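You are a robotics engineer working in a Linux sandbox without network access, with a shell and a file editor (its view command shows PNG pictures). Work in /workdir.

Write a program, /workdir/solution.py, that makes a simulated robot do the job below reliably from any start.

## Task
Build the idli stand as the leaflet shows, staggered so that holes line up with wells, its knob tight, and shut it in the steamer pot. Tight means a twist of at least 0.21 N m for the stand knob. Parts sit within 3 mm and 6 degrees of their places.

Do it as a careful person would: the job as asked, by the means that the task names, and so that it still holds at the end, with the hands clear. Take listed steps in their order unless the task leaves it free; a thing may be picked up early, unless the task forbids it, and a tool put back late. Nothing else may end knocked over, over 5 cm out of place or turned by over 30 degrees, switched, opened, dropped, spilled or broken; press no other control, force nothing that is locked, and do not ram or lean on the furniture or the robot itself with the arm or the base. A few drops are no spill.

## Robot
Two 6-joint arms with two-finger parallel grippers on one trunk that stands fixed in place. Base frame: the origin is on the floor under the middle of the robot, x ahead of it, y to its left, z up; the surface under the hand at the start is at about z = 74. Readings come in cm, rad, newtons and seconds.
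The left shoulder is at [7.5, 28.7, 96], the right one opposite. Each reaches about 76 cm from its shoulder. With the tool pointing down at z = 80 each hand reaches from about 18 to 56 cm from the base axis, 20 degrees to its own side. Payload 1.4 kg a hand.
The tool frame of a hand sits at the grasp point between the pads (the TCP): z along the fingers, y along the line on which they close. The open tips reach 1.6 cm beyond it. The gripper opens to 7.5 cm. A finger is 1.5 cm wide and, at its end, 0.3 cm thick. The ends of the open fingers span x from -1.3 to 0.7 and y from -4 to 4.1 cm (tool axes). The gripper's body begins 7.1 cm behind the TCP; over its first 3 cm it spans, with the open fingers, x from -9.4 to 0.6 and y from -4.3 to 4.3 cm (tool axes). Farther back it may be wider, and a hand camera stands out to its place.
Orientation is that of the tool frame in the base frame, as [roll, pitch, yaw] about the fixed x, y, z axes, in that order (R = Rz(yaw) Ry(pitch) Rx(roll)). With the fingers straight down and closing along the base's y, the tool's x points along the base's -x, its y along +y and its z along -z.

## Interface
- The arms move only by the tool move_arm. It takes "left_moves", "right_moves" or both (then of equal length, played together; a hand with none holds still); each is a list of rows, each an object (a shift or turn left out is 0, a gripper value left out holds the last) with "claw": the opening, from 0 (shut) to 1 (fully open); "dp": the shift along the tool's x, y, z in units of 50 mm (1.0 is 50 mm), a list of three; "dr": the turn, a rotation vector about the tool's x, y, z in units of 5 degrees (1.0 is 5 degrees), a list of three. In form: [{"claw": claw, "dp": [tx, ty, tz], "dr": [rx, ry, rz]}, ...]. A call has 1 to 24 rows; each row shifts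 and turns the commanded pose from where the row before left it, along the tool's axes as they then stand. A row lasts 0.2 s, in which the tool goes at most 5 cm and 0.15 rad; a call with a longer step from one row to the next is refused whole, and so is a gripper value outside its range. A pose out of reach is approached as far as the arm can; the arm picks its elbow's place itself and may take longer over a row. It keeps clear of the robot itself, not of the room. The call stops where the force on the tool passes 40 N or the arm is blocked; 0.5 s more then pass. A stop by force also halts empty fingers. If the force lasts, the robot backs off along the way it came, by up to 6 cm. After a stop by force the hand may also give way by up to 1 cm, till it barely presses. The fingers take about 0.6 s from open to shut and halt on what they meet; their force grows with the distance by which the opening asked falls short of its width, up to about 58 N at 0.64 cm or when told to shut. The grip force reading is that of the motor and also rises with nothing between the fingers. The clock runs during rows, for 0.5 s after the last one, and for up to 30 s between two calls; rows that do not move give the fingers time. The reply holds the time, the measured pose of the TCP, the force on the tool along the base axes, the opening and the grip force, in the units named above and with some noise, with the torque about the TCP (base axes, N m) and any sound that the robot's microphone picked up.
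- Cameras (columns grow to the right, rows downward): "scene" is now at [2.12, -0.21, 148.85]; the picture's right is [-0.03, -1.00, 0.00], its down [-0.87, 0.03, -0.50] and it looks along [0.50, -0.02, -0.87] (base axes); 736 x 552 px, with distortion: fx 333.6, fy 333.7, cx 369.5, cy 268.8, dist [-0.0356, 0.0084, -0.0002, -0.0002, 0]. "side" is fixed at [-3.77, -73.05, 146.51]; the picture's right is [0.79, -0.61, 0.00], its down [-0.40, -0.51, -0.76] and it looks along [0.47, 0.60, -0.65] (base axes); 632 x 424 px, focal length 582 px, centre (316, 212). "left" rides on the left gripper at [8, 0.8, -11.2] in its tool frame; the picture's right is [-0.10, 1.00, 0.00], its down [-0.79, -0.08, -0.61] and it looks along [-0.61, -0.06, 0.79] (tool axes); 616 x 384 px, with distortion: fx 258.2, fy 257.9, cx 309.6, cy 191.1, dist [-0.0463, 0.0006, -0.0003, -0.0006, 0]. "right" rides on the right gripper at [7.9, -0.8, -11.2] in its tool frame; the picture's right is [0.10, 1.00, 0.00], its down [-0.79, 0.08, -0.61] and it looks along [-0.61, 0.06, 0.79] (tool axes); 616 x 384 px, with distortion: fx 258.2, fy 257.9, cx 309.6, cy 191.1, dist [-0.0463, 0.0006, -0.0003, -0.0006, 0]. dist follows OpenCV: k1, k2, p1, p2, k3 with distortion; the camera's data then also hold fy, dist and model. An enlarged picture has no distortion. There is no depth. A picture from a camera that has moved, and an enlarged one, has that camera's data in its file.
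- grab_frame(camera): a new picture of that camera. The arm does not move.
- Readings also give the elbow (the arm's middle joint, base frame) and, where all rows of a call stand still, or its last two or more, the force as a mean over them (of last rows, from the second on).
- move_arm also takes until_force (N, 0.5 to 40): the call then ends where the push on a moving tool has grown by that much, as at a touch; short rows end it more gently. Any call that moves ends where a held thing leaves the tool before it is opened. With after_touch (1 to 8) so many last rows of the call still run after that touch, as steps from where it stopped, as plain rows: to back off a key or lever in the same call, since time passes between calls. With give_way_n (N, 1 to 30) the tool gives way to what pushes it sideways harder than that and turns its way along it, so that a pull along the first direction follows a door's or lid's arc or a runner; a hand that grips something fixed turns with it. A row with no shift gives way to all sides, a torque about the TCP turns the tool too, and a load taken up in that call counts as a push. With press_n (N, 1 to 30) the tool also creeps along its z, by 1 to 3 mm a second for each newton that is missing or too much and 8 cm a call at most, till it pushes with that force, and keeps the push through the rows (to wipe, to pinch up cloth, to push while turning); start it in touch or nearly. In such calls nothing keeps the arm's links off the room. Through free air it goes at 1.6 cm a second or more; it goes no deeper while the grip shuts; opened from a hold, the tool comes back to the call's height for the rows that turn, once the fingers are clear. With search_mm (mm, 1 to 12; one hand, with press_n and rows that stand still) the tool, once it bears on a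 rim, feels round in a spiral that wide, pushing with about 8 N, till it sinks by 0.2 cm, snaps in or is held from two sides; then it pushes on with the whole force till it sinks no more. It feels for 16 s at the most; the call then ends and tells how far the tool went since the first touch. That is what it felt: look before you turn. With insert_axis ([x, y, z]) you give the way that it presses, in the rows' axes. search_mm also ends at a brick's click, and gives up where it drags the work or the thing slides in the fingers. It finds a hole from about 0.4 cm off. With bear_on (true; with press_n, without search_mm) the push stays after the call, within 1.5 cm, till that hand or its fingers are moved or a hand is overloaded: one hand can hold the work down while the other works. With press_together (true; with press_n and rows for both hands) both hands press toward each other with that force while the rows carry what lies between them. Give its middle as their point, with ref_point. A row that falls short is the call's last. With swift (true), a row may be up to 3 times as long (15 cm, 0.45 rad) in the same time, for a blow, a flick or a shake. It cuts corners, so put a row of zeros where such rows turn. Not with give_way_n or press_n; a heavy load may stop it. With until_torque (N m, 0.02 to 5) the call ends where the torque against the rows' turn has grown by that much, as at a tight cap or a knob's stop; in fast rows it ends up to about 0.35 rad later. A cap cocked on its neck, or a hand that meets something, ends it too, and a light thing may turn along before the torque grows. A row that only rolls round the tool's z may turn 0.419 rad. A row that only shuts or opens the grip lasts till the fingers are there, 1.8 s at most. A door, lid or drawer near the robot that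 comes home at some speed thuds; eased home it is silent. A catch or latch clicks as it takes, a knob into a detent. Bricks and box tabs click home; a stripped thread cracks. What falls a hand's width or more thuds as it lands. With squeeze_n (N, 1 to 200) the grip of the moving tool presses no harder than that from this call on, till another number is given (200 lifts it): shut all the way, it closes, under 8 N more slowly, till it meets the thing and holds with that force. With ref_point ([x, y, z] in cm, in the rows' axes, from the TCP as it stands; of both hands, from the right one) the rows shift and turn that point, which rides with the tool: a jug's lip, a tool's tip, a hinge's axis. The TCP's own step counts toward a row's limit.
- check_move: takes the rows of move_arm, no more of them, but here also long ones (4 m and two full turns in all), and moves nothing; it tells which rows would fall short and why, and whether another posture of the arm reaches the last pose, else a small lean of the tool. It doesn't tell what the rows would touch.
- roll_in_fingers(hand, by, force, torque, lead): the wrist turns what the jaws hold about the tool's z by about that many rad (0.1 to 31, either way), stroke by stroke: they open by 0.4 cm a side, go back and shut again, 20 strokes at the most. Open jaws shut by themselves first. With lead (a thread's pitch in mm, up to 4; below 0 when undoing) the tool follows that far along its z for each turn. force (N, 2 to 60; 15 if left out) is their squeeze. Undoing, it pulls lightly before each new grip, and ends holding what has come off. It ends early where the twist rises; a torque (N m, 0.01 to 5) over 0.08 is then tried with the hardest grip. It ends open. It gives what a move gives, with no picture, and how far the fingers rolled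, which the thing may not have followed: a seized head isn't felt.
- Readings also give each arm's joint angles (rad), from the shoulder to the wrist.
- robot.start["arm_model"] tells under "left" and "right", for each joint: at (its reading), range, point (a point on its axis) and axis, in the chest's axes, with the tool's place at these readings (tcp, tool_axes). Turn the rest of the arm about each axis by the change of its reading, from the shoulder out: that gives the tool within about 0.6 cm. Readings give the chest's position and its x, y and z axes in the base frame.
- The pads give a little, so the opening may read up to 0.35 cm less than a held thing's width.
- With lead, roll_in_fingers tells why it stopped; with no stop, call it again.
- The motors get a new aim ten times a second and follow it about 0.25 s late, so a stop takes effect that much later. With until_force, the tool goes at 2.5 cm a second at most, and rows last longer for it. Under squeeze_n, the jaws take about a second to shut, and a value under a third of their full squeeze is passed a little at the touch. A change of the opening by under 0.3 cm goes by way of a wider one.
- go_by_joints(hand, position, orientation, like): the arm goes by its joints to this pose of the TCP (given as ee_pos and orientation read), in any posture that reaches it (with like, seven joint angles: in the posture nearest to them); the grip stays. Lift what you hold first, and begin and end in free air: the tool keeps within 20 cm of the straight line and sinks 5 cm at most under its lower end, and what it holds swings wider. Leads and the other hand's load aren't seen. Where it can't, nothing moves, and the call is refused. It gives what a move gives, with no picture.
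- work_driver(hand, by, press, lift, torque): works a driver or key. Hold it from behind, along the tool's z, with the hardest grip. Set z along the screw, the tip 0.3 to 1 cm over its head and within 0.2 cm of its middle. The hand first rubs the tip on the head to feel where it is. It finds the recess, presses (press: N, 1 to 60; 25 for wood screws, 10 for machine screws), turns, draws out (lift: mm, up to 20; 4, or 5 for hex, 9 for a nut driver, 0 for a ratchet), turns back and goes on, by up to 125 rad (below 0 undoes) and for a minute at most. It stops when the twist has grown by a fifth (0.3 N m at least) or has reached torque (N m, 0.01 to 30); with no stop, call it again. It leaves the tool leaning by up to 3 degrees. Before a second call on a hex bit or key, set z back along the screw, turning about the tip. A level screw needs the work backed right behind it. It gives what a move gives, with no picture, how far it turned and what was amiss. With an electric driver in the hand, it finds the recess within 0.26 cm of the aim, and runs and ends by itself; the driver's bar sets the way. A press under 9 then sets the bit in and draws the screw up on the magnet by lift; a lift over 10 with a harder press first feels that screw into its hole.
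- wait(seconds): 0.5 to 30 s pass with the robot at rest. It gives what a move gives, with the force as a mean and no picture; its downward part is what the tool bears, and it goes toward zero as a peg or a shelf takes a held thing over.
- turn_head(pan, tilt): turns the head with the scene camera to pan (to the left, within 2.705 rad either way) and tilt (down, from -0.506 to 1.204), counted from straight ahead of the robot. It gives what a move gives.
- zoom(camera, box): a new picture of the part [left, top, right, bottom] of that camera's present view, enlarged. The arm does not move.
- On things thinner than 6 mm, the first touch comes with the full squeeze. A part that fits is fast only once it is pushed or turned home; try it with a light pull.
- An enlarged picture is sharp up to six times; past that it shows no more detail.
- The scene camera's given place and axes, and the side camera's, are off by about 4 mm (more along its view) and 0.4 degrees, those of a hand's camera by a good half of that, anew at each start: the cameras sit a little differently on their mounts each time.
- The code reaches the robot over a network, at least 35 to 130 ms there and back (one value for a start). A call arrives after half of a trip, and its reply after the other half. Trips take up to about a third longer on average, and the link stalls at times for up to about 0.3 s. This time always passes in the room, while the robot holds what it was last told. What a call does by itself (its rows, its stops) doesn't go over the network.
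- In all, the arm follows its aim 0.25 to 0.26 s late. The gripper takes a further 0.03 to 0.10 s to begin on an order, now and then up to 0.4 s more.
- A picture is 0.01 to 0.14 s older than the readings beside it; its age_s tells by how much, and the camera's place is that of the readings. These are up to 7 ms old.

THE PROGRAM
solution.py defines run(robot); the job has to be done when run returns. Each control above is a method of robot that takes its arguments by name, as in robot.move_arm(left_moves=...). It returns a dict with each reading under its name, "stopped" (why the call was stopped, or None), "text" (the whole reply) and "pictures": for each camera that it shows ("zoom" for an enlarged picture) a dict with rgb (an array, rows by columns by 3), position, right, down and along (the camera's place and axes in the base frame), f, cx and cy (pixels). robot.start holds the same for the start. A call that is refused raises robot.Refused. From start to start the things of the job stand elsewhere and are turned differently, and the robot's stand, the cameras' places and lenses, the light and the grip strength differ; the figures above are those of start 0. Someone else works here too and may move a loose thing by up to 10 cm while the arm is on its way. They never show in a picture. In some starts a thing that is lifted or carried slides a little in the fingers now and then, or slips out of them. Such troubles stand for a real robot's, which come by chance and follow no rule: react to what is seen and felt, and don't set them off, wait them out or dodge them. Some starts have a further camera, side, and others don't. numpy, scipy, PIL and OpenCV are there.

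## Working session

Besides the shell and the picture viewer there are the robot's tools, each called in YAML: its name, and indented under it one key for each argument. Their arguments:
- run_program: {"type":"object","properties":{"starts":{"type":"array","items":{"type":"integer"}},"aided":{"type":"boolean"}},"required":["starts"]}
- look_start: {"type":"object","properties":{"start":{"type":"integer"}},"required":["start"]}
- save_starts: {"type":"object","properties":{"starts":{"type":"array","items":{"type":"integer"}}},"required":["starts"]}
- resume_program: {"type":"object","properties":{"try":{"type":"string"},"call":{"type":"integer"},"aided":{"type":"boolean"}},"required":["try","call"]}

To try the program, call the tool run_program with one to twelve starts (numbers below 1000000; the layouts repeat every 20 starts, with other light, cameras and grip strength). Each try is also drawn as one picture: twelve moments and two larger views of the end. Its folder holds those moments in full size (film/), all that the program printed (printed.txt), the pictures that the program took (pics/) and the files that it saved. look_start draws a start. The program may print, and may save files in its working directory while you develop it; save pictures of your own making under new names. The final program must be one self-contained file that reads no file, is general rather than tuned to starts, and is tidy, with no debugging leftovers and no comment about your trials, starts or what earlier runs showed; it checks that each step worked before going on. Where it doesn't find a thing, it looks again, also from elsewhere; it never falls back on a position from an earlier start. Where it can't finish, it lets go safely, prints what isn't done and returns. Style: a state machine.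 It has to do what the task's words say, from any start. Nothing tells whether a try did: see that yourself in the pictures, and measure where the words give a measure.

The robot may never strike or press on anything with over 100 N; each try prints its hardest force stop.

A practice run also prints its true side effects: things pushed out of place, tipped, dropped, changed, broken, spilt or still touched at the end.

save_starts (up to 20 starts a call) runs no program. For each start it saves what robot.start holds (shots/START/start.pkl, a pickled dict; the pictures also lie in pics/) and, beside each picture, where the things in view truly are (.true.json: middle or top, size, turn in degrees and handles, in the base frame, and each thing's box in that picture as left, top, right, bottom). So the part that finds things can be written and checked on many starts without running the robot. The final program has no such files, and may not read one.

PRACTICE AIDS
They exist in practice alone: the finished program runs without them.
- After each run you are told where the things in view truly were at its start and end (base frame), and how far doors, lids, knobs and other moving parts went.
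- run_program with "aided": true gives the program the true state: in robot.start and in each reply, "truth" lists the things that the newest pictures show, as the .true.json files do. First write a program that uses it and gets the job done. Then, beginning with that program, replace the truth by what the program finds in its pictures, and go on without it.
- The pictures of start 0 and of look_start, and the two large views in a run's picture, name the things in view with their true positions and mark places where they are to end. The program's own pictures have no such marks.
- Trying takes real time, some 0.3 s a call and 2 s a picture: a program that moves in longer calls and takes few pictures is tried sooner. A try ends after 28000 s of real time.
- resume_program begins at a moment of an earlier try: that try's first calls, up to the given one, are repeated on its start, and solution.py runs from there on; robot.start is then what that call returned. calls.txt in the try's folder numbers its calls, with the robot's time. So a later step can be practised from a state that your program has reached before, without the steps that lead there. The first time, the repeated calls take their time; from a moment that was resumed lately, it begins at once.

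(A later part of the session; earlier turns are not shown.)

```bash
cd /workdir && grep -n "^==\|scene tiers\|->\|sight\|fit .*PLATE\|NEAR_RIM\|^       " runs/028_start177/log.txt | grep -v "fit ?" | cut -c1-150 | sed -n 14,110p
```

```text
14:       plate [56.14 26.91 75.58] yaw 18 lean 0.4
15:    scene tiers 0 top_spacer False covered False plates 5 spacers 4 knob True
16:       plate [51.41  7.55 81.48] yaw -51 lean 3.2
17:== calibrate call 38 t 9 real 73 cpu 5
26:== calibrate call 53 t 48 real 112 cpu 7
35:== look call 69 t 80 real 154 cpu 9
37:    scene tiers 0 top_spacer False covered False plates 5 spacers 4 knob True
38:       plate [51.99  7.7  80.68] yaw -52 lean 2.2
39:== pick call 86 t 80 real 186 cpu 13
40:    spacer [33.4  -4.81 74.19] right [37.23 42.61 75.29  0.   46.96] -> thread
43:    sight spacer [33.41 -4.85 73.92] off [ 0.01 -0.04 -0.27] 
49:== thread call 93 t 97 real 198 cpu 13
79:== look call 110 t 116 real 231 cpu 14
81:    scene tiers 0 top_spacer True covered False plates 5 spacers 3 knob True
82:       plate [51.55  7.59 81.28] yaw -51 lean 2.9
83:== pick call 128 t 120 real 264 cpu 16
84:    plate [51.55  7.59 81.28] left [ 50.9  -26.2   81.67   0.01  52.24] -> thread
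86:      fit PLATE.outline pic 130 moved [ 0.45 -0.19 -1.02] lean 3.4 yaw -28 share 0.21
87:      fit PLATE.outline pic 131 moved [-0.07 -1.72 -1.61] lean 4.0 yaw -98 share 0.27
88:== recover call 131 t 130 real 273 cpu 16 the plate is not where it was
91:== look call 132 t 132 real 274 cpu 16
93:    scene tiers 0 top_spacer True covered False plates 5 spacers 3 knob True
94:       plate [51.95  7.7  80.73] yaw -52 lean 2.2
95:== pick call 150 t 138 real 310 cpu 19
96:    plate [51.95  7.7  80.73] left [ 51.21 -25.89  81.13   0.01  53.04] -> thread
98:      fit PLATE.outline pic 152 moved [ 0.27 -0.61 -0.87] lean 2.3 yaw -31 share 0.24
99:      fit PLATE.outline pic 153 moved [ 0.67  1.9  -1.17] lean 5.5 yaw -2 share 0.23
100:== recover call 153 t 148 real 318 cpu 20 the plate is not where it was
103:== look call 154 t 150 real 319 cpu 20
105:    scene tiers 0 top_spacer True covered False plates 5 spacers 3 knob True
106:== pick call 172 t 155 real 352 cpu 22
107:    plate [51.92  7.68 80.79] right [ 59.53  39.34  81.19 -14.97  52.82] -> thread
109:      fit PLATE.outline pic 175 moved [ 0.4   0.11 -0.66] lean 2.2 yaw -61 share 0.17
110:      fit PLATE.outline pic 176 moved [-1.82  0.59  0.45] lean 2.9 yaw -57 share 0.28
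111:== recover call 176 t 167 real 364 cpu 22 the plate is not where it was
114:== look call 177 t 169 real 365 cpu 22
116:    scene tiers 0 top_spacer True covered False plates 5 spacers 3 knob True
117:       plate [50.98  7.55 82.  ] yaw -52 lean 3.2
118:== pick call 196 t 176 real 405 cpu 25
119:    plate [50.98  7.55 82.  ] right [58.73 39.86 82.4  -0.03 52.38] -> thread
121:      fit PLATE.outline pic 199 moved [-0.13  0.04 -0.14] lean 2.7 yaw -61 share 0.28
122:      fit PLATE.outline pic 200 moved [ 0.13  0.8  -1.09] lean 4.3 yaw -40 share 0.25
123:== recover call 200 t 188 real 414 cpu 25 the plate is not where it was
126:== look call 201 t 190 real 415 cpu 25
128:    scene tiers 0 top_spacer True covered False plates 4 spacers 3 knob True
129:== pick call 220 t 196 real 453 cpu 29
130:    plate [37.69  8.81 75.44] right [ 50.03  50.83  75.84 -30.04  39.9 ] -> thread
132:      fit PLATE.outline pic 223 moved [ 0.04  0.02 -0.1 ] lean 0.3 yaw -37 share 0.83
133:    sight plate [37.72  8.83 75.34] off [ 0.04  0.02 -0.1 ] 
139:== thread call 228 t 216 real 467 cpu 29
142:      fit NEAR_RIM[STAND] pic 231 moved [-0.02  0.01  0.  ] lean 0.3 yaw -0 share 0.89
143:      fit PLATE.outline pic 231 moved [0.04 0.05 0.13] lean 0.7 yaw -33 share 0.73
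144:      fit PLATE.outline pic 231 moved [0.04 0.05 0.13] lean 0.7 yaw -33 share 0.73
148:      fit NEAR_RIM[STAND] pic 233 moved [-0.02  0.    0.  ] lean 0.2 yaw -0 share 0.86
149:      fit PLATE.outline pic 233 moved [0.   0.02 0.01] lean 0.1 yaw -33 share 0.74
150:      fit PLATE.outline pic 233 moved [0.   0.02 0.02] lean 0.1 yaw -33 share 0.74
154:      fit NEAR_RIM[STAND] pic 235 moved [-0.02  0.01  0.  ] lean 0.3 yaw -0 share 0.90
155:      fit PLATE.outline pic 235 moved [-0.04  0.01  0.  ] lean 0.3 yaw -33 share 0.72
156:      fit PLATE.outline pic 235 moved [-0.04  0.01  0.  ] lean 0.4 yaw -33 share 0.72
160:      fit NEAR_RIM[STAND] pic 237 moved [-0.02  0.01  0.  ] lean 0.3 yaw -0 share 0.92
161:      fit PLATE.outline pic 237 moved [ 0.07 -0.02 -0.02] lean 0.1 yaw -33 share 0.72
162:      fit PLATE.outline pic 237 moved [ 0.07 -0.02 -0.02] lean 0.1 yaw -33 share 0.72
175:== look call 245 t 236 real 500 cpu 30
177:    scene tiers 1 top_spacer False covered False plates 3 spacers 3 knob True
178:       plate [ 46.97 -11.34  77.6 ] yaw -33 lean 0.1
179:== pick call 262 t 240 real 531 cpu 33
180:    spacer [36.39 -9.18 74.2 ] right [ 36.85  34.42  75.3  -14.99  47.03] -> thread
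183:    sight spacer [36.34 -9.32 73.93] off [-0.06 -0.14 -0.27] 
189:== thread call 267 t 255 real 541 cpu 33
213:== look call 281 t 271 real 569 cpu 34
215:    scene tiers 2 top_spacer False covered False plates 4 spacers 2 knob True
216:       stand [51.78  7.67 74.  ] yaw 0 lean 0.0
217:       plate [51.08  7.55 81.86] yaw -52 lean 3.0
218:== pick call 298 t 275 real 607 cpu 37
219:    spacer [ 31.64 -11.71  74.19] left [ 48.98 -58.44  75.29  -0.    46.97] -> thread
222:    sight spacer [ 31.62 -12.    74.03] off [-0.02 -0.28 -0.17] 
228:== thread call 304 t 293 real 623 cpu 37
246:== look call 315 t 308 real 646 cpu 37
248:    scene tiers 1 top_spacer True covered False plates 3 spacers 1 knob True
249:       stand [ 46.98 -11.34  74.  ] yaw 0 lean 0.0
250:       plate [ 46.96 -11.34  77.63] yaw -33 lean 0.1
251:== pick call 339 t 313 real 701 cpu 42
252:    lid [ 37.94 -50.7   73.94] right [ 38.2  -33.    79.94   0.04  54.77] -> set_aside
255:    sight lid [ 37.8  -51.09  73.85] off [-0.14 -0.39 -0.1 ] 
261:== look call 345 t 329 real 713 cpu 42
264:    scene tiers 1 top_spacer True covered False plates 3 spacers 1 knob True
265:       plate [ 46.97 -11.33  77.63] yaw -33 lean 0.1
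266:== set_aside call 367 t 334 real 769 cpu 46
274:== look call 373 t 349 real 783 cpu 46
276:    scene tiers 1 top_spacer True covered False plates 3 spacers 1 knob True
277:       plate [ 46.96 -11.34  77.63] yaw -33 lean 0.1
278:       lid [ 44.27 -58.59  73.93] yaw 0 lean 0.3
279:== search call 395 t 353 real 836 cpu 50
280:    scene tiers 1 top_spacer True covered False plates 3 spacers 1 knob True
281:       plate [ 46.96 -11.34  77.63] yaw -33 lean 0.1
282:    scene tiers 1 top_spacer True covered False plates 3 spacers 1 knob True
283:       plate [ 46.96 -11.34  77.63] yaw -33 lean 0.1
```

```bash
cd /workdir && grep -n "^==\|scene tiers\|->\|sight\|fit .*PLATE\|NEAR_RIM\|^       " runs/028_start167/log.txt | grep -v "fit ?" | cut -c1-150 | sed -n 1,120p
```

```text
1:== begin call 0 t 0 real 0 cpu 1
2:    scene tiers 0 top_spacer False covered False plates 4 spacers 4 knob True
3:       stand [52.89 -3.86 73.99] yaw -0 lean 0.2
4:       pot [ 54.63 -27.24  74.17] yaw 0 lean 0.1
5:       lid [ 38.19 -40.75  74.07] yaw 0 lean 0.1
6:       knob [38.68 -0.39 74.2 ] yaw 0 lean 0.0
7:       spacer [ 36.01 -29.92  74.2 ] yaw -0 lean 0.0
8:       spacer [ 34.82 -15.47  74.2 ] yaw -0 lean 0.0
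9:       spacer [28.8  -6.81 74.2 ] yaw -0 lean 0.0
10:       spacer [31.88  0.51 74.19] yaw 0 lean 0.1
11:       plate [53.74 17.22 75.42] yaw -49 lean 0.2
12:       plate [35.66 16.88 75.35] yaw -34 lean 0.1
13:       plate [35.32 34.99 75.29] yaw -59 lean 0.4
14:       plate [53.46 35.34 75.31] yaw 21 lean 0.3
15:    scene tiers 0 top_spacer False covered False plates 5 spacers 4 knob True
16:       plate [49.88 16.21 80.78] yaw -49 lean 2.2
17:== calibrate call 38 t 10 real 72 cpu 5
26:== calibrate call 54 t 45 real 110 cpu 7
35:== look call 71 t 78 real 157 cpu 9
37:    scene tiers 0 top_spacer False covered False plates 5 spacers 4 knob True
38:== pick call 89 t 78 real 189 cpu 13
39:    spacer [31.71  0.77 74.19] right [40.12 50.11 75.29  0.   46.97] -> thread
42:    sight spacer [31.86  1.   73.87] off [ 0.15  0.23 -0.32] 
48:== thread call 95 t 94 real 200 cpu 13
84:== look call 115 t 113 real 240 cpu 13
86:    scene tiers 0 top_spacer True covered False plates 5 spacers 3 knob True
87:== pick call 134 t 118 real 277 cpu 16
88:    plate [49.96 16.24 80.66] left [ 46.21 -17.38  81.06   0.01  52.94] -> thread
90:      fit PLATE.outline pic 136 moved [ 0.15 -0.5  -0.43] lean 4.2 yaw -43 share 0.24
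91:      fit PLATE.outline pic 137 moved [ 0.19  1.89 -0.8 ] lean 4.5 yaw 6 share 0.22
92:== recover call 137 t 127 real 285 cpu 17 the plate is not where it was
95:== look call 138 t 128 real 286 cpu 17
97:    scene tiers 0 top_spacer True covered False plates 5 spacers 3 knob True
98:== pick call 157 t 133 real 321 cpu 19
99:    plate [49.94 16.23 80.69] left [ 46.2  -17.36  81.09  14.95  52.81] -> thread
101:      fit PLATE.outline pic 159 moved [-0.14  0.4   0.28] lean 0.8 yaw -0 share 0.23
102:      fit PLATE.outline pic 160 moved [-0.2  -1.6  -0.55] lean 2.4 yaw -55 share 0.17
103:== recover call 160 t 142 real 328 cpu 20 the plate is not where it was
106:== look call 161 t 144 real 330 cpu 20
108:    scene tiers 0 top_spacer True covered False plates 5 spacers 3 knob True
109:== pick call 180 t 148 real 364 cpu 22
110:    plate [53.29 35.6  75.38] left [ 47.63   6.72  75.78 -59.97  47.02] -> thread
112:      fit PLATE.outline pic 184 moved [-0.09 -0.18 -0.15] lean 0.3 yaw 21 share 0.75
113:    sight plate [53.2  35.42 75.23] off [-0.09 -0.18 -0.15] 
119:== thread call 188 t 165 real 380 cpu 23
122:      fit NEAR_RIM[STAND] pic 191 moved [-0. -0.  0.] lean 0.3 yaw -0 share 0.96
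123:      fit PLATE.outline pic 191 moved [ 0.02  0.15 -0.15] lean 0.7 yaw 44 share 0.68
124:      fit PLATE.outline pic 191 moved [ 0.01  0.15 -0.13] lean 0.9 yaw 44 share 0.68
137:== look call 199 t 183 real 407 cpu 23
139:    scene tiers 2 top_spacer False covered False plates 4 spacers 2 knob True
140:       stand [49.8  16.19 74.  ] yaw 0 lean 0.0
141:       plate [49.88 16.22 80.78] yaw -49 lean 2.2
142:       plate [52.41 -3.37 77.59] yaw 38 lean 0.1
143:== pick call 216 t 188 real 439 cpu 26
144:    spacer [ 34.62 -15.2   74.2 ] left [ 53.34 -57.66  75.3   -0.    33.01] -> thread
147:    sight spacer [ 34.32 -15.28  74.78] off [-0.3  -0.08  0.58] 
153:== thread call 223 t 204 real 453 cpu 26
157:== recover call 226 t 210 real 464 cpu 26 the stand is not where it was
158:== look call 226 t 210 real 464 cpu 26
160:    scene tiers 1 top_spacer False covered False plates 3 spacers 2 knob True
161:       stand [52.4  -3.37 74.  ] yaw 0 lean 0.0
162:       plate [52.41 -3.37 77.58] yaw 38 lean 0.1
163:       spacer [28.62 -6.55 74.2 ] yaw -0 lean 0.0
164:== thread call 252 t 215 real 514 cpu 29
193:== look call 269 t 239 real 547 cpu 30
195:    scene tiers 2 top_spacer False covered False plates 4 spacers 2 knob True
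196:       stand [49.79 16.18 74.  ] yaw 0 lean 0.0
197:       plate [49.88 16.21 80.78] yaw -49 lean 2.2
198:== pick call 287 t 246 real 584 cpu 33
199:    spacer [28.62 -6.55 74.2 ] left [ 42.83 -58.25  75.3   -0.    32.98] -> thread
202:    sight spacer [28.44 -6.7  74.29] off [-0.18 -0.15  0.1 ] 
208:== thread call 294 t 261 real 601 cpu 33
212:== recover call 297 t 267 real 613 cpu 33 the stand is not where it was
213:== look call 297 t 267 real 613 cpu 33
215:    scene tiers 2 top_spacer False covered False plates 4 spacers 1 knob True
216:       plate [49.93 16.23 80.72] yaw -49 lean 2.2
217:== thread call 323 t 272 real 673 cpu 37
220:== recover call 325 t 282 real 684 cpu 37 the stand is not where it was
221:== look call 325 t 282 real 684 cpu 37
223:    scene tiers 2 top_spacer False covered False plates 4 spacers 1 knob True
224:       plate [49.98 16.25 80.63] yaw -49 lean 2.1
225:== thread call 351 t 288 real 749 cpu 42
228:== recover call 353 t 298 real 760 cpu 42 the stand is not where it was
229:== look call 353 t 298 real 760 cpu 42
231:    scene tiers 2 top_spacer False covered False plates 4 spacers 1 knob True
232:       plate [49.96 16.23 80.66] yaw -49 lean 2.1
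233:== set_aside call 379 t 303 real 826 cpu 46
241:== look call 385 t 322 real 847 cpu 47
243:    scene tiers 2 top_spacer False covered False plates 4 spacers 2 knob True
244:       plate [49.91 16.22 80.74] yaw -49 lean 2.2
245:       spacer [31.23 -4.83 74.19] yaw -0 lean 0.0
246:== pick call 403 t 328 real 886 cpu 50
247:    spacer [31.23 -4.83 74.19] left [ 42.86 -54.03  75.29 -15.06  32.98] -> thread
250:    sight spacer [31.1  -4.9  74.26] off [-0.14 -0.08  0.07] 
256:== thread call 411 t 345 real 901 cpu 50
260:== recover call 414 t 351 real 913 cpu 50 the stand is not where it was
261:== look call 414 t 351 real 913 cpu 50
263:    scene tiers 2 top_spacer False covered False plates 4 spacers 1 knob True
264:       plate [49.99 16.25 80.61] yaw -49 lean 2.0
265:== set_aside call 440 t 356 real 974 cpu 55
273:== look call 446 t 374 real 994 cpu 55
275:    scene tiers 2 top_spacer False covered False plates 4 spacers 2 knob True
276:       plate [49.91 16.21 80.76] yaw -49 lean 2.3
277:       spacer [30.49 -2.05 74.19] yaw -0 lean 0.0
278:== pick call 464 t 380 real 1035 cpu 58
279:    spacer [30.49 -2.05 74.19] left [ 40.08 -52.25  75.29 -45.38  16.01] -> thread
282:    sight spacer [30.44 -2.13 74.25] off [-0.05 -0.08  0.06] 
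288:== thread call 470 t 397 real 1051 cpu 58
292:== recover call 473 t 403 real 1065 cpu 58 the stand is not where it was
293:== look call 473 t 403 real 1065 cpu 58
295:    scene tiers 2 top_spacer False covered False plates 4 spacers 1 knob True
296:       plate [49.93 16.23 80.71] yaw -49 lean 2.2
297:== set_aside call 498 t 408 real 1125 cpu 62
305:== look call 505 t 426 real 1147 cpu 63
307:    scene tiers 1 top_spacer True covered False plates 3 spacers 2 knob True
308:       stand [52.48 -3.45 74.  ] yaw 0 lean 0.0
309:       plate [52.48 -3.45 77.59] yaw 38 lean 0.1
310:       spacer [30.43  1.1  74.19] yaw -0 lean 0.0
311:== pick call 522 t 432 real 1184 cpu 67
312:    plate [35.49 17.16 75.38] left [ 32.12 -23.46  75.78 -45.08  40.  ] -> thread
```

```bash
cd /workdir && wc -l src/* && cat src/e_plan*
```

```text
   163 src/a_core.py
   311 src/b_vision.py
   103 src/c_things.py
   267 src/d_arm.py
   270 src/e_plan.py
   329 src/f_scene.py
   723 src/g_job.py
  2166 total
# ---------------------------------------------------------------- planning

PLATFORM_FRONT, PLATFORM_TOP = 17.1, 90.4  # with the margin that the robot keeps from its own body
TILTS = np.array([-14, -4, 6, 16, 25, 33, 40, 47, 55, 63, 71]) * DEG
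HEAVY_TILTS = np.array([6, 16, 25, 33, 40, 46, 49, 52, 53.5, 55, 58]) * DEG
SMALL_TILTS = np.r_[TILTS, 51 * DEG]
LYING_TILTS = np.array([-32, -24, -14, 6, 20, 33, 40, 47]) * DEG
SWINGS = np.arange(-120, 121, 15) * DEG
HOVER = 3.0


def hand_balls(opening):
    """The hand as balls (x, y, z, radius) in the frame of the fingers' tip."""
    balls = []
    for depth in (0.2, 1.0, 2.0, 3.3, 5.0, 6.8, 8.7):
        radius = 0.15 + 0.11 * depth
        for x in np.linspace(-radius, radius - 1.0 - depth, 2 + int(depth / 2)):
            balls += [(x, side * (opening / 2 + radius), -depth, radius) for side in (-1, 1)]
    balls += [(x, y, -10.2, 1.7) for x in (-1.4, -3.8, -6.2, -8.6) for y in (-2.9, 0, 2.9)]
    balls += [(x, 0, -13.6, 1.3) for x in (-0.5, 1.5, 3.5, 5.5)]
    return np.array(balls + [(7.9, 0, -13.6, 2.2), (-5.1, 0, -14.5, 3.6), (-5.1, 0, -18.2, 4.5)])


def arm_balls(arm, pose, balls):
    """Middles and radii of the balls of a hand at a pose, with those of its wrist and forearm."""
    _, elbow, pitch, _, _ = arm_frames(arm.base + arm.error[6:9], arm_joints(arm.base, pose @ Pose(-TIP)))
    middles = np.vstack([pose.apply(balls[:, :3]), np.linspace(pitch.p, elbow.p, 5)[:3]])
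    return middles, np.r_[balls[:, 3], 5.5, 4.5, 4.5]


def share_in_sight(arm, pose, balls, marks, eye):
    """What share of some points an eye sees past the arm at a pose."""
    middles, radii = arm_balls(arm, pose, balls)
    rays = (eye - marks) / np.linalg.norm(eye - marks, axis=1, keepdims=True)
    misses = np.linalg.norm(np.cross(middles - marks[:, None], rays[:, None]), axis=2)
    return (misses > radii).all(1).mean()


def grasp_pose(point, azimuth, tilt):
    """The tip's pose that brings the pads round an upright axis, reaching down to a point on it."""
    back = 0.55 * (np.cos(tilt) - np.sin(tilt))
    return Pose(point - back * heading(azimuth) + max(-np.sin(tilt) - 0.1, 0) * UP, hand_axes(azimuth, tilt))


def rod_room(tilt):
    """How far an upright rod may stand up between the fingers before it meets the gripper's body."""
    return 7.8 / max(np.cos(tilt), 0.3) - 0.5


def stance(arm, pose):
    """A pose as reach, bearing and height from the arm's base, swing against that bearing and tilt."""
    offset = pose.p - arm.base
    azimuth = bearing(pose.R[:, 1]) - np.pi / 2
    return np.array([flat(offset), bearing(offset), pose.p[2], wrap(azimuth - bearing(offset)),
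                     np.arctan2(pose.R[:, 2] @ heading(azimuth), -pose.R[2, 2])])


def pose_at(arm, reach, direction, height, swing, tilt):
    return Pose(np.r_[(arm.base + reach * heading(direction))[:2], height], hand_axes(direction + swing, tilt))


class Room:
    """What stands in the way: upright cylinders (x, y, radius, top) and, behind them, a leaning wall."""

    def __init__(self, things, back):
        shoulders = [(6, y, 8.0, 101) for y in (-30, 30)]
        self.cylinders = np.array([part for thing in things for part in thing.cylinders()] + shoulders, float)
        self.back = back

    def gap(self, points, radii=0.0):
        """The least distance from the balls to anything."""
        out = flat(points[:, None, :2] - self.cylinders[:, :2]) - self.cylinders[:, 2]
        over = points[:, None, 2] - self.cylinders[:, 3]
        platform = np.column_stack([points[:, 0] - PLATFORM_FRONT, points[:, 2] - PLATFORM_TOP])
        out, over = np.c_[out, platform[:, 0]], np.c_[over, platform[:, 1]]
        gaps = np.where((out > 0) & (over > 0), np.hypot(out, over), np.maximum(out, over)).min(1)
        wall = self.back + 0.3 * (points[:, 2] - TABLE) - points[:, 0]
        return (np.minimum(gaps, wall) - radii).min()

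    def hides(self, point, eye):
        """Whether something broad stands between a point and an eye."""
        sight = np.linspace(point, point + (eye - point) * min(20 / (eye[2] - point[2]), 1), 50)[:, None]
        broad = self.cylinders[self.cylinders[:, 2] > 1.2]
        return ((flat(sight[..., :2] - broad[:, :2]) < broad[:, 2]) & (sight[..., 2] < broad[:, 3])).any()

    def clearance(self, arm, pose, balls, load=None):
        """The least gap of the arm at a pose and of its load, points in the tip's frame."""
        points, radii = arm_balls(arm, pose, balls)
        bulky = radii > 1.2
        floor = (points[bulky, 2] - radii[bulky]).min() - TABLE - 1.0
        gap = min(floor, self.gap(points, radii))
        return gap if load is None else min(gap, self.gap(pose.apply(load)))

    def cost(self, arm, poses, balls):
        """How awkward the worst of the poses is; infinite where one can't be taken."""
        margin = min(arm.margin(pose) for pose in poses)
        if margin < 0.06:
            return np.inf
        gap = min(self.clearance(arm, pose, balls) for pose in poses)
        if gap < 0.15:
            return np.inf
        reach, _, _, swing, _ = stance(arm, poses[0])
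        return (6 * max(0.35 - margin, 0) + 1.5 * max(1.6 - gap, 0) ** 2 + 0.25 * swing ** 2
                + 0.1 * max(reach - 54, 0))

    def route(self, arm, start, end, balls, load=None, speed=20.0):
        """Poses, one to a row, that lead clear of everything from one pose to another, or None."""
        first, last = stance(arm, start), stance(arm, end)
        needed = [min(self.clearance(arm, pose, balls, load) - 0.1, 2.0) for pose in (start, end)]
        usual = max(first[2], last[2], 93)
        heights = [usual] + sorted((94, 98, 103, 108, 112), key=lambda z: abs(z - usual - 2))
        level = load is not None and np.ptp(load, axis=0).max() > 4
        for easing, height in sorted(itertools.product((0, 1, 2, 4, 6), heights),
                                     key=lambda pair: (pair[0] > 2, heights.index(pair[1]))):
            corners = [first, first.copy(), last.copy(), last]
            for corner in corners[1:3]:
                corner[2] = height
                if not level:
                    corner[4] += np.clip(40 * DEG - corner[4], -12 * DEG * easing, 12 * DEG * easing)
                corner[0] += np.clip(32 + 14 * corner[4] - corner[0], -4 * min(easing, 2), 4 * min(easing, 2))
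            path = []
            for a, b in zip(corners, corners[1:]):
                count = int(np.ceil(np.linalg.norm((b - a) * [1, 40, 1, 15, 25]) / 1.5))
                path += [pose_at(arm, *(a + (b - a) * (k + 1) / count)) for k in range(count)]
            if all(arm.margin(pose) > 0.02 and self.clearance(arm, pose, balls, load) > min(
                    2.0, *(gap + 0.15 * flat(pose.p - tip.p) for gap, tip in zip(needed, (start, end))))
                   for pose in path[:-1]):
                return paced(path[:-1] + [end], start, speed)
        return None


def paced(path, start, speed):
    """Thins a path of small steps out to rows, starting and ending gently."""
    path = [start] + path
    steps = np.array([b.twist_from(a) for a, b in zip(path, path[1:])])
    lengths = np.maximum(np.linalg.norm(steps[:, :3], axis=1), 25 * np.linalg.norm(steps[:, 3:], axis=1))
    marks = np.r_[0, np.cumsum(lengths + 1e-6)]
    rows, done = [], 0.0
    while done < marks[-1]:
        done = min(done + min(0.2 * speed, 0.8 + 0.7 * done, 0.8 + 0.4 * (marks[-1] - done)), marks[-1])
        k = min(np.searchsorted(marks, done) - 1, len(steps) - 1)
        rows.append(path[k].nudged(steps[k] * (done - marks[k]) / (marks[k + 1] - marks[k])))
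    return rows


class Goal:
    """Where a carried thing may end: at the first of the points that the arm can serve.

    It comes straight down by rise, turned to one of the yaws. On a rod it is let go where the rod
    nears the gripper's body; then it may have to be given a twist. The head should see the marks.
    """

    def __init__(self, room, points, rise, yaws=None, rod_top=0.0, twist=0.0, marks=None, eye=None):
        self.room, self.points, self.rise, self.rod_top, self.twist = room, points, rise, rod_top, twist
        self.yaws, self.marks, self.eye = yaws, marks, eye

    @staticmethod
    def postures(kind):
        """How a thing may be put down, each with its awkwardness; a lying spacer is stood on an end if it can be."""
        yield 20.0 * (kind is LYING_SPACER), Pose(np.zeros(3))
        for lean in np.array([5, 12, 20]) * DEG if kind is LYING_SPACER else []:
            for way in (-1, 1):
                yield 3 * lean, Pose((np.cos(lean) + 0.8 * np.sin(lean) - 0.76) * UP, rot_y(way * (np.pi / 2 - lean)))

    def best(self, arm, load):
        """How awkward the best way is, and the poses in which the thing comes over its place and is let go."""
        tip, balls = load.pose.inverse(), hand_balls(load.kind.opening)
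        for point in self.points:
            drop = max(self.rod_top - rod_room(np.arccos(-tip.R[2, 2])) - point[2] - tip.p[2], 0)
            radial = bearing(point - arm.base) + np.pi / 2 - bearing(tip.R[:, 1])
            ways = []
            for yaw, (cost, posture) in itertools.product(radial + SWINGS if self.yaws is None else self.yaws,
                                                          self.postures(load.kind)):
                over, end = (Pose(point + height * UP, rot_z(yaw)) @ posture for height in (self.rise, drop))
                poses = [end, over] + [Pose(point, rot_z(yaw + self.twist))] * bool(self.twist)
                cost += self.room.cost(arm, [pose @ tip for pose in poses], balls)
                if cost < np.inf and self.marks is not None:
                    cost += 8 * (1 - share_in_sight(arm, over @ tip, balls, self.marks, self.eye)) ** 2
                ways.append((cost + 0.4 * drop + 2 * max(drop - 3, 0), over, end))
            way = min(ways, key=lambda way: way[0])
            if way[0] < np.inf:
                return way
        return np.inf, None, None


def hovering(thing, grasp):
    """The pose from which the fingers come down on a thing."""
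    return grasp.shifted(HOVER * thing.pose.R[:, 2])


def grasps(thing, arms, room, rod_top=0.0):
    """All ways to take a thing, as awkwardness, arm and pose; a rod through it may stand up to a height."""
    kind, balls = thing.kind, hand_balls(thing.kind.opening)
    upright = thing.pose @ Pose(np.zeros(3), rot_z(-thing.pose.yaw))
    tilts = {BUILT_STAND: HEAVY_TILTS, LYING_SPACER: LYING_TILTS}.get(kind, SMALL_TILTS if kind.small else TILTS)
    cramped = kind.small and thing.p[0] < PLATFORM_FRONT + 7
    swings = np.r_[SWINGS, SWINGS[1:] - 7.5 * DEG] if cramped else SWINGS
    for arm, tilt in itertools.product(arms, tilts):
        if flat(thing.p - arm.base) > 75 or thing.p[2] + kind.grip + rod_room(tilt) < rod_top:
            continue
        strain = 15 * max(kind.weight * np.sin(tilt) - 4.8, 0)  # more bends the wrist as far as if it were blocked
        lengthwise = thing.pose.yaw + np.array([0, np.pi])
        for azimuth in lengthwise if kind is LYING_SPACER else bearing(thing.p - arm.base) + swings:
            grasp = upright @ grasp_pose(kind.grip * UP, azimuth, tilt)
            cost = room.cost(arm, [grasp, hovering(thing, grasp)], balls)
            if cost < np.inf:
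                yield cost + strain, arm, grasp


class Stroke:
    """A clockwise turn of the knob: the hand grips at the azimuth first and swings by angle.

    The stand creeps as its knob is turned: plate is where it began and axis where it was last seen.
    """

    OPENING = KNOB.width + 2.2

    def __init__(self, arm, plate, tilt, first, angle):
        self.arm, self.plate, self.tilt, self.first, self.angle = arm, plate, tilt, first, angle
        self.axis = plate.p

    def grasp(self, share=0.0):
        """The tip's pose when a share of the stroke is done."""
        point = self.axis + (HUB_HEIGHT + THREAD_LENGTH / 2 + KNOB.grip) * UP
        return grasp_pose(point, self.first - share * self.angle, self.tilt)

    @classmethod
    def best(cls, arms, scene):
        """The longest stroke that shows in the plate's wells when the stand turns along, or None."""
        plate, room, balls = scene.top_plate, scene.room(scene.stack), hand_balls(cls.OPENING)
        for angle, tilt, arm in itertools.product(np.array([180, 160, 150, 90, 75, 60, 45]) * DEG, TILTS[2:7],
                                                  sorted(arms, key=lambda arm: flat(plate.p - arm.base))):
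            stroke = cls(arm, plate, tilt, bearing(plate.p - arm.base) + angle / 2, angle)
            poses = [stroke.grasp(share) for share in np.linspace(0, 1, 13)] + [stroke.grasp(0.5).shifted(HOVER * UP)]
            if all(arm.margin(pose) > 0.14 and room.clearance(arm, pose, balls) > 1 for pose in poses):
                return stroke
        return None


def calibration_views(arm, scene):
    """Seven postures, as unlike as can be, from which a hand's camera sees the plates; with the point to look at."""
    middles, room, balls = np.array([plate.p for plate in scene.plates]), scene.room(), hand_balls(FULL_OPENING)
    views, postures = [], []
    for x, y, swing, tilt in itertools.product(range(24, 57, 8), range(-12, 45, 8), (-30, 0, 30), (0, 20, 40)):
        point = np.array([x, y, 95.0])
        pose = Pose(point, hand_axes(bearing(middles.mean(0) - point) + swing * DEG, tilt * DEG))
        local = (pose @ arm.eye).local(middles)
        across, down = local[:, :2].T / np.maximum(local[:, 2], 0.1)
        in_view = (np.abs(across) < 1) & (down > -0.65) & (down < -0.2)
        if (in_view.sum() >= 2 and flat(point - arm.base) > 26 and abs(stance(arm, pose)[3]) < 1.6
                and arm.margin(pose) > 0.3 and room.clearance(arm, pose, balls) > 4):
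            views.append((pose, middles[in_view].mean(0)))
            postures.append(arm.joints_for(pose) * [2, 2, 1, 1, 2, 1])
    if len(views) < 7:
        raise Trouble(f"the {arm.side} hand's camera can't be brought to see the plates")
    postures = np.array(postures)
    chosen = [np.argmin(np.linalg.norm(postures - postures.mean(0), axis=1))]
    while len(chosen) < 7:
        chosen.append(np.argmax(np.linalg.norm(postures[:, None] - postures[chosen], axis=2).min(1)))
    return [views[k] for k in sorted(chosen, key=lambda k: postures[k, 5])]


def lookouts(arm, room):
    """Poses from which a hand's camera looks down on its half of the table, as steeply as the arm can."""
    inward, balls = -np.sign(arm.base[1]), hand_balls(FULL_OPENING)
    for reach, direction in [(50, 45), (48, 20), (46, -25), (30, -20), (30, 10), (34, 45)]:
        poses = (pose_at(arm, reach, inward * direction * DEG, 98, 0, tilt) for tilt in TILTS)
        yield from itertools.islice((pose for pose in poses if room.cost(arm, [pose], balls) < 1), 1)
```

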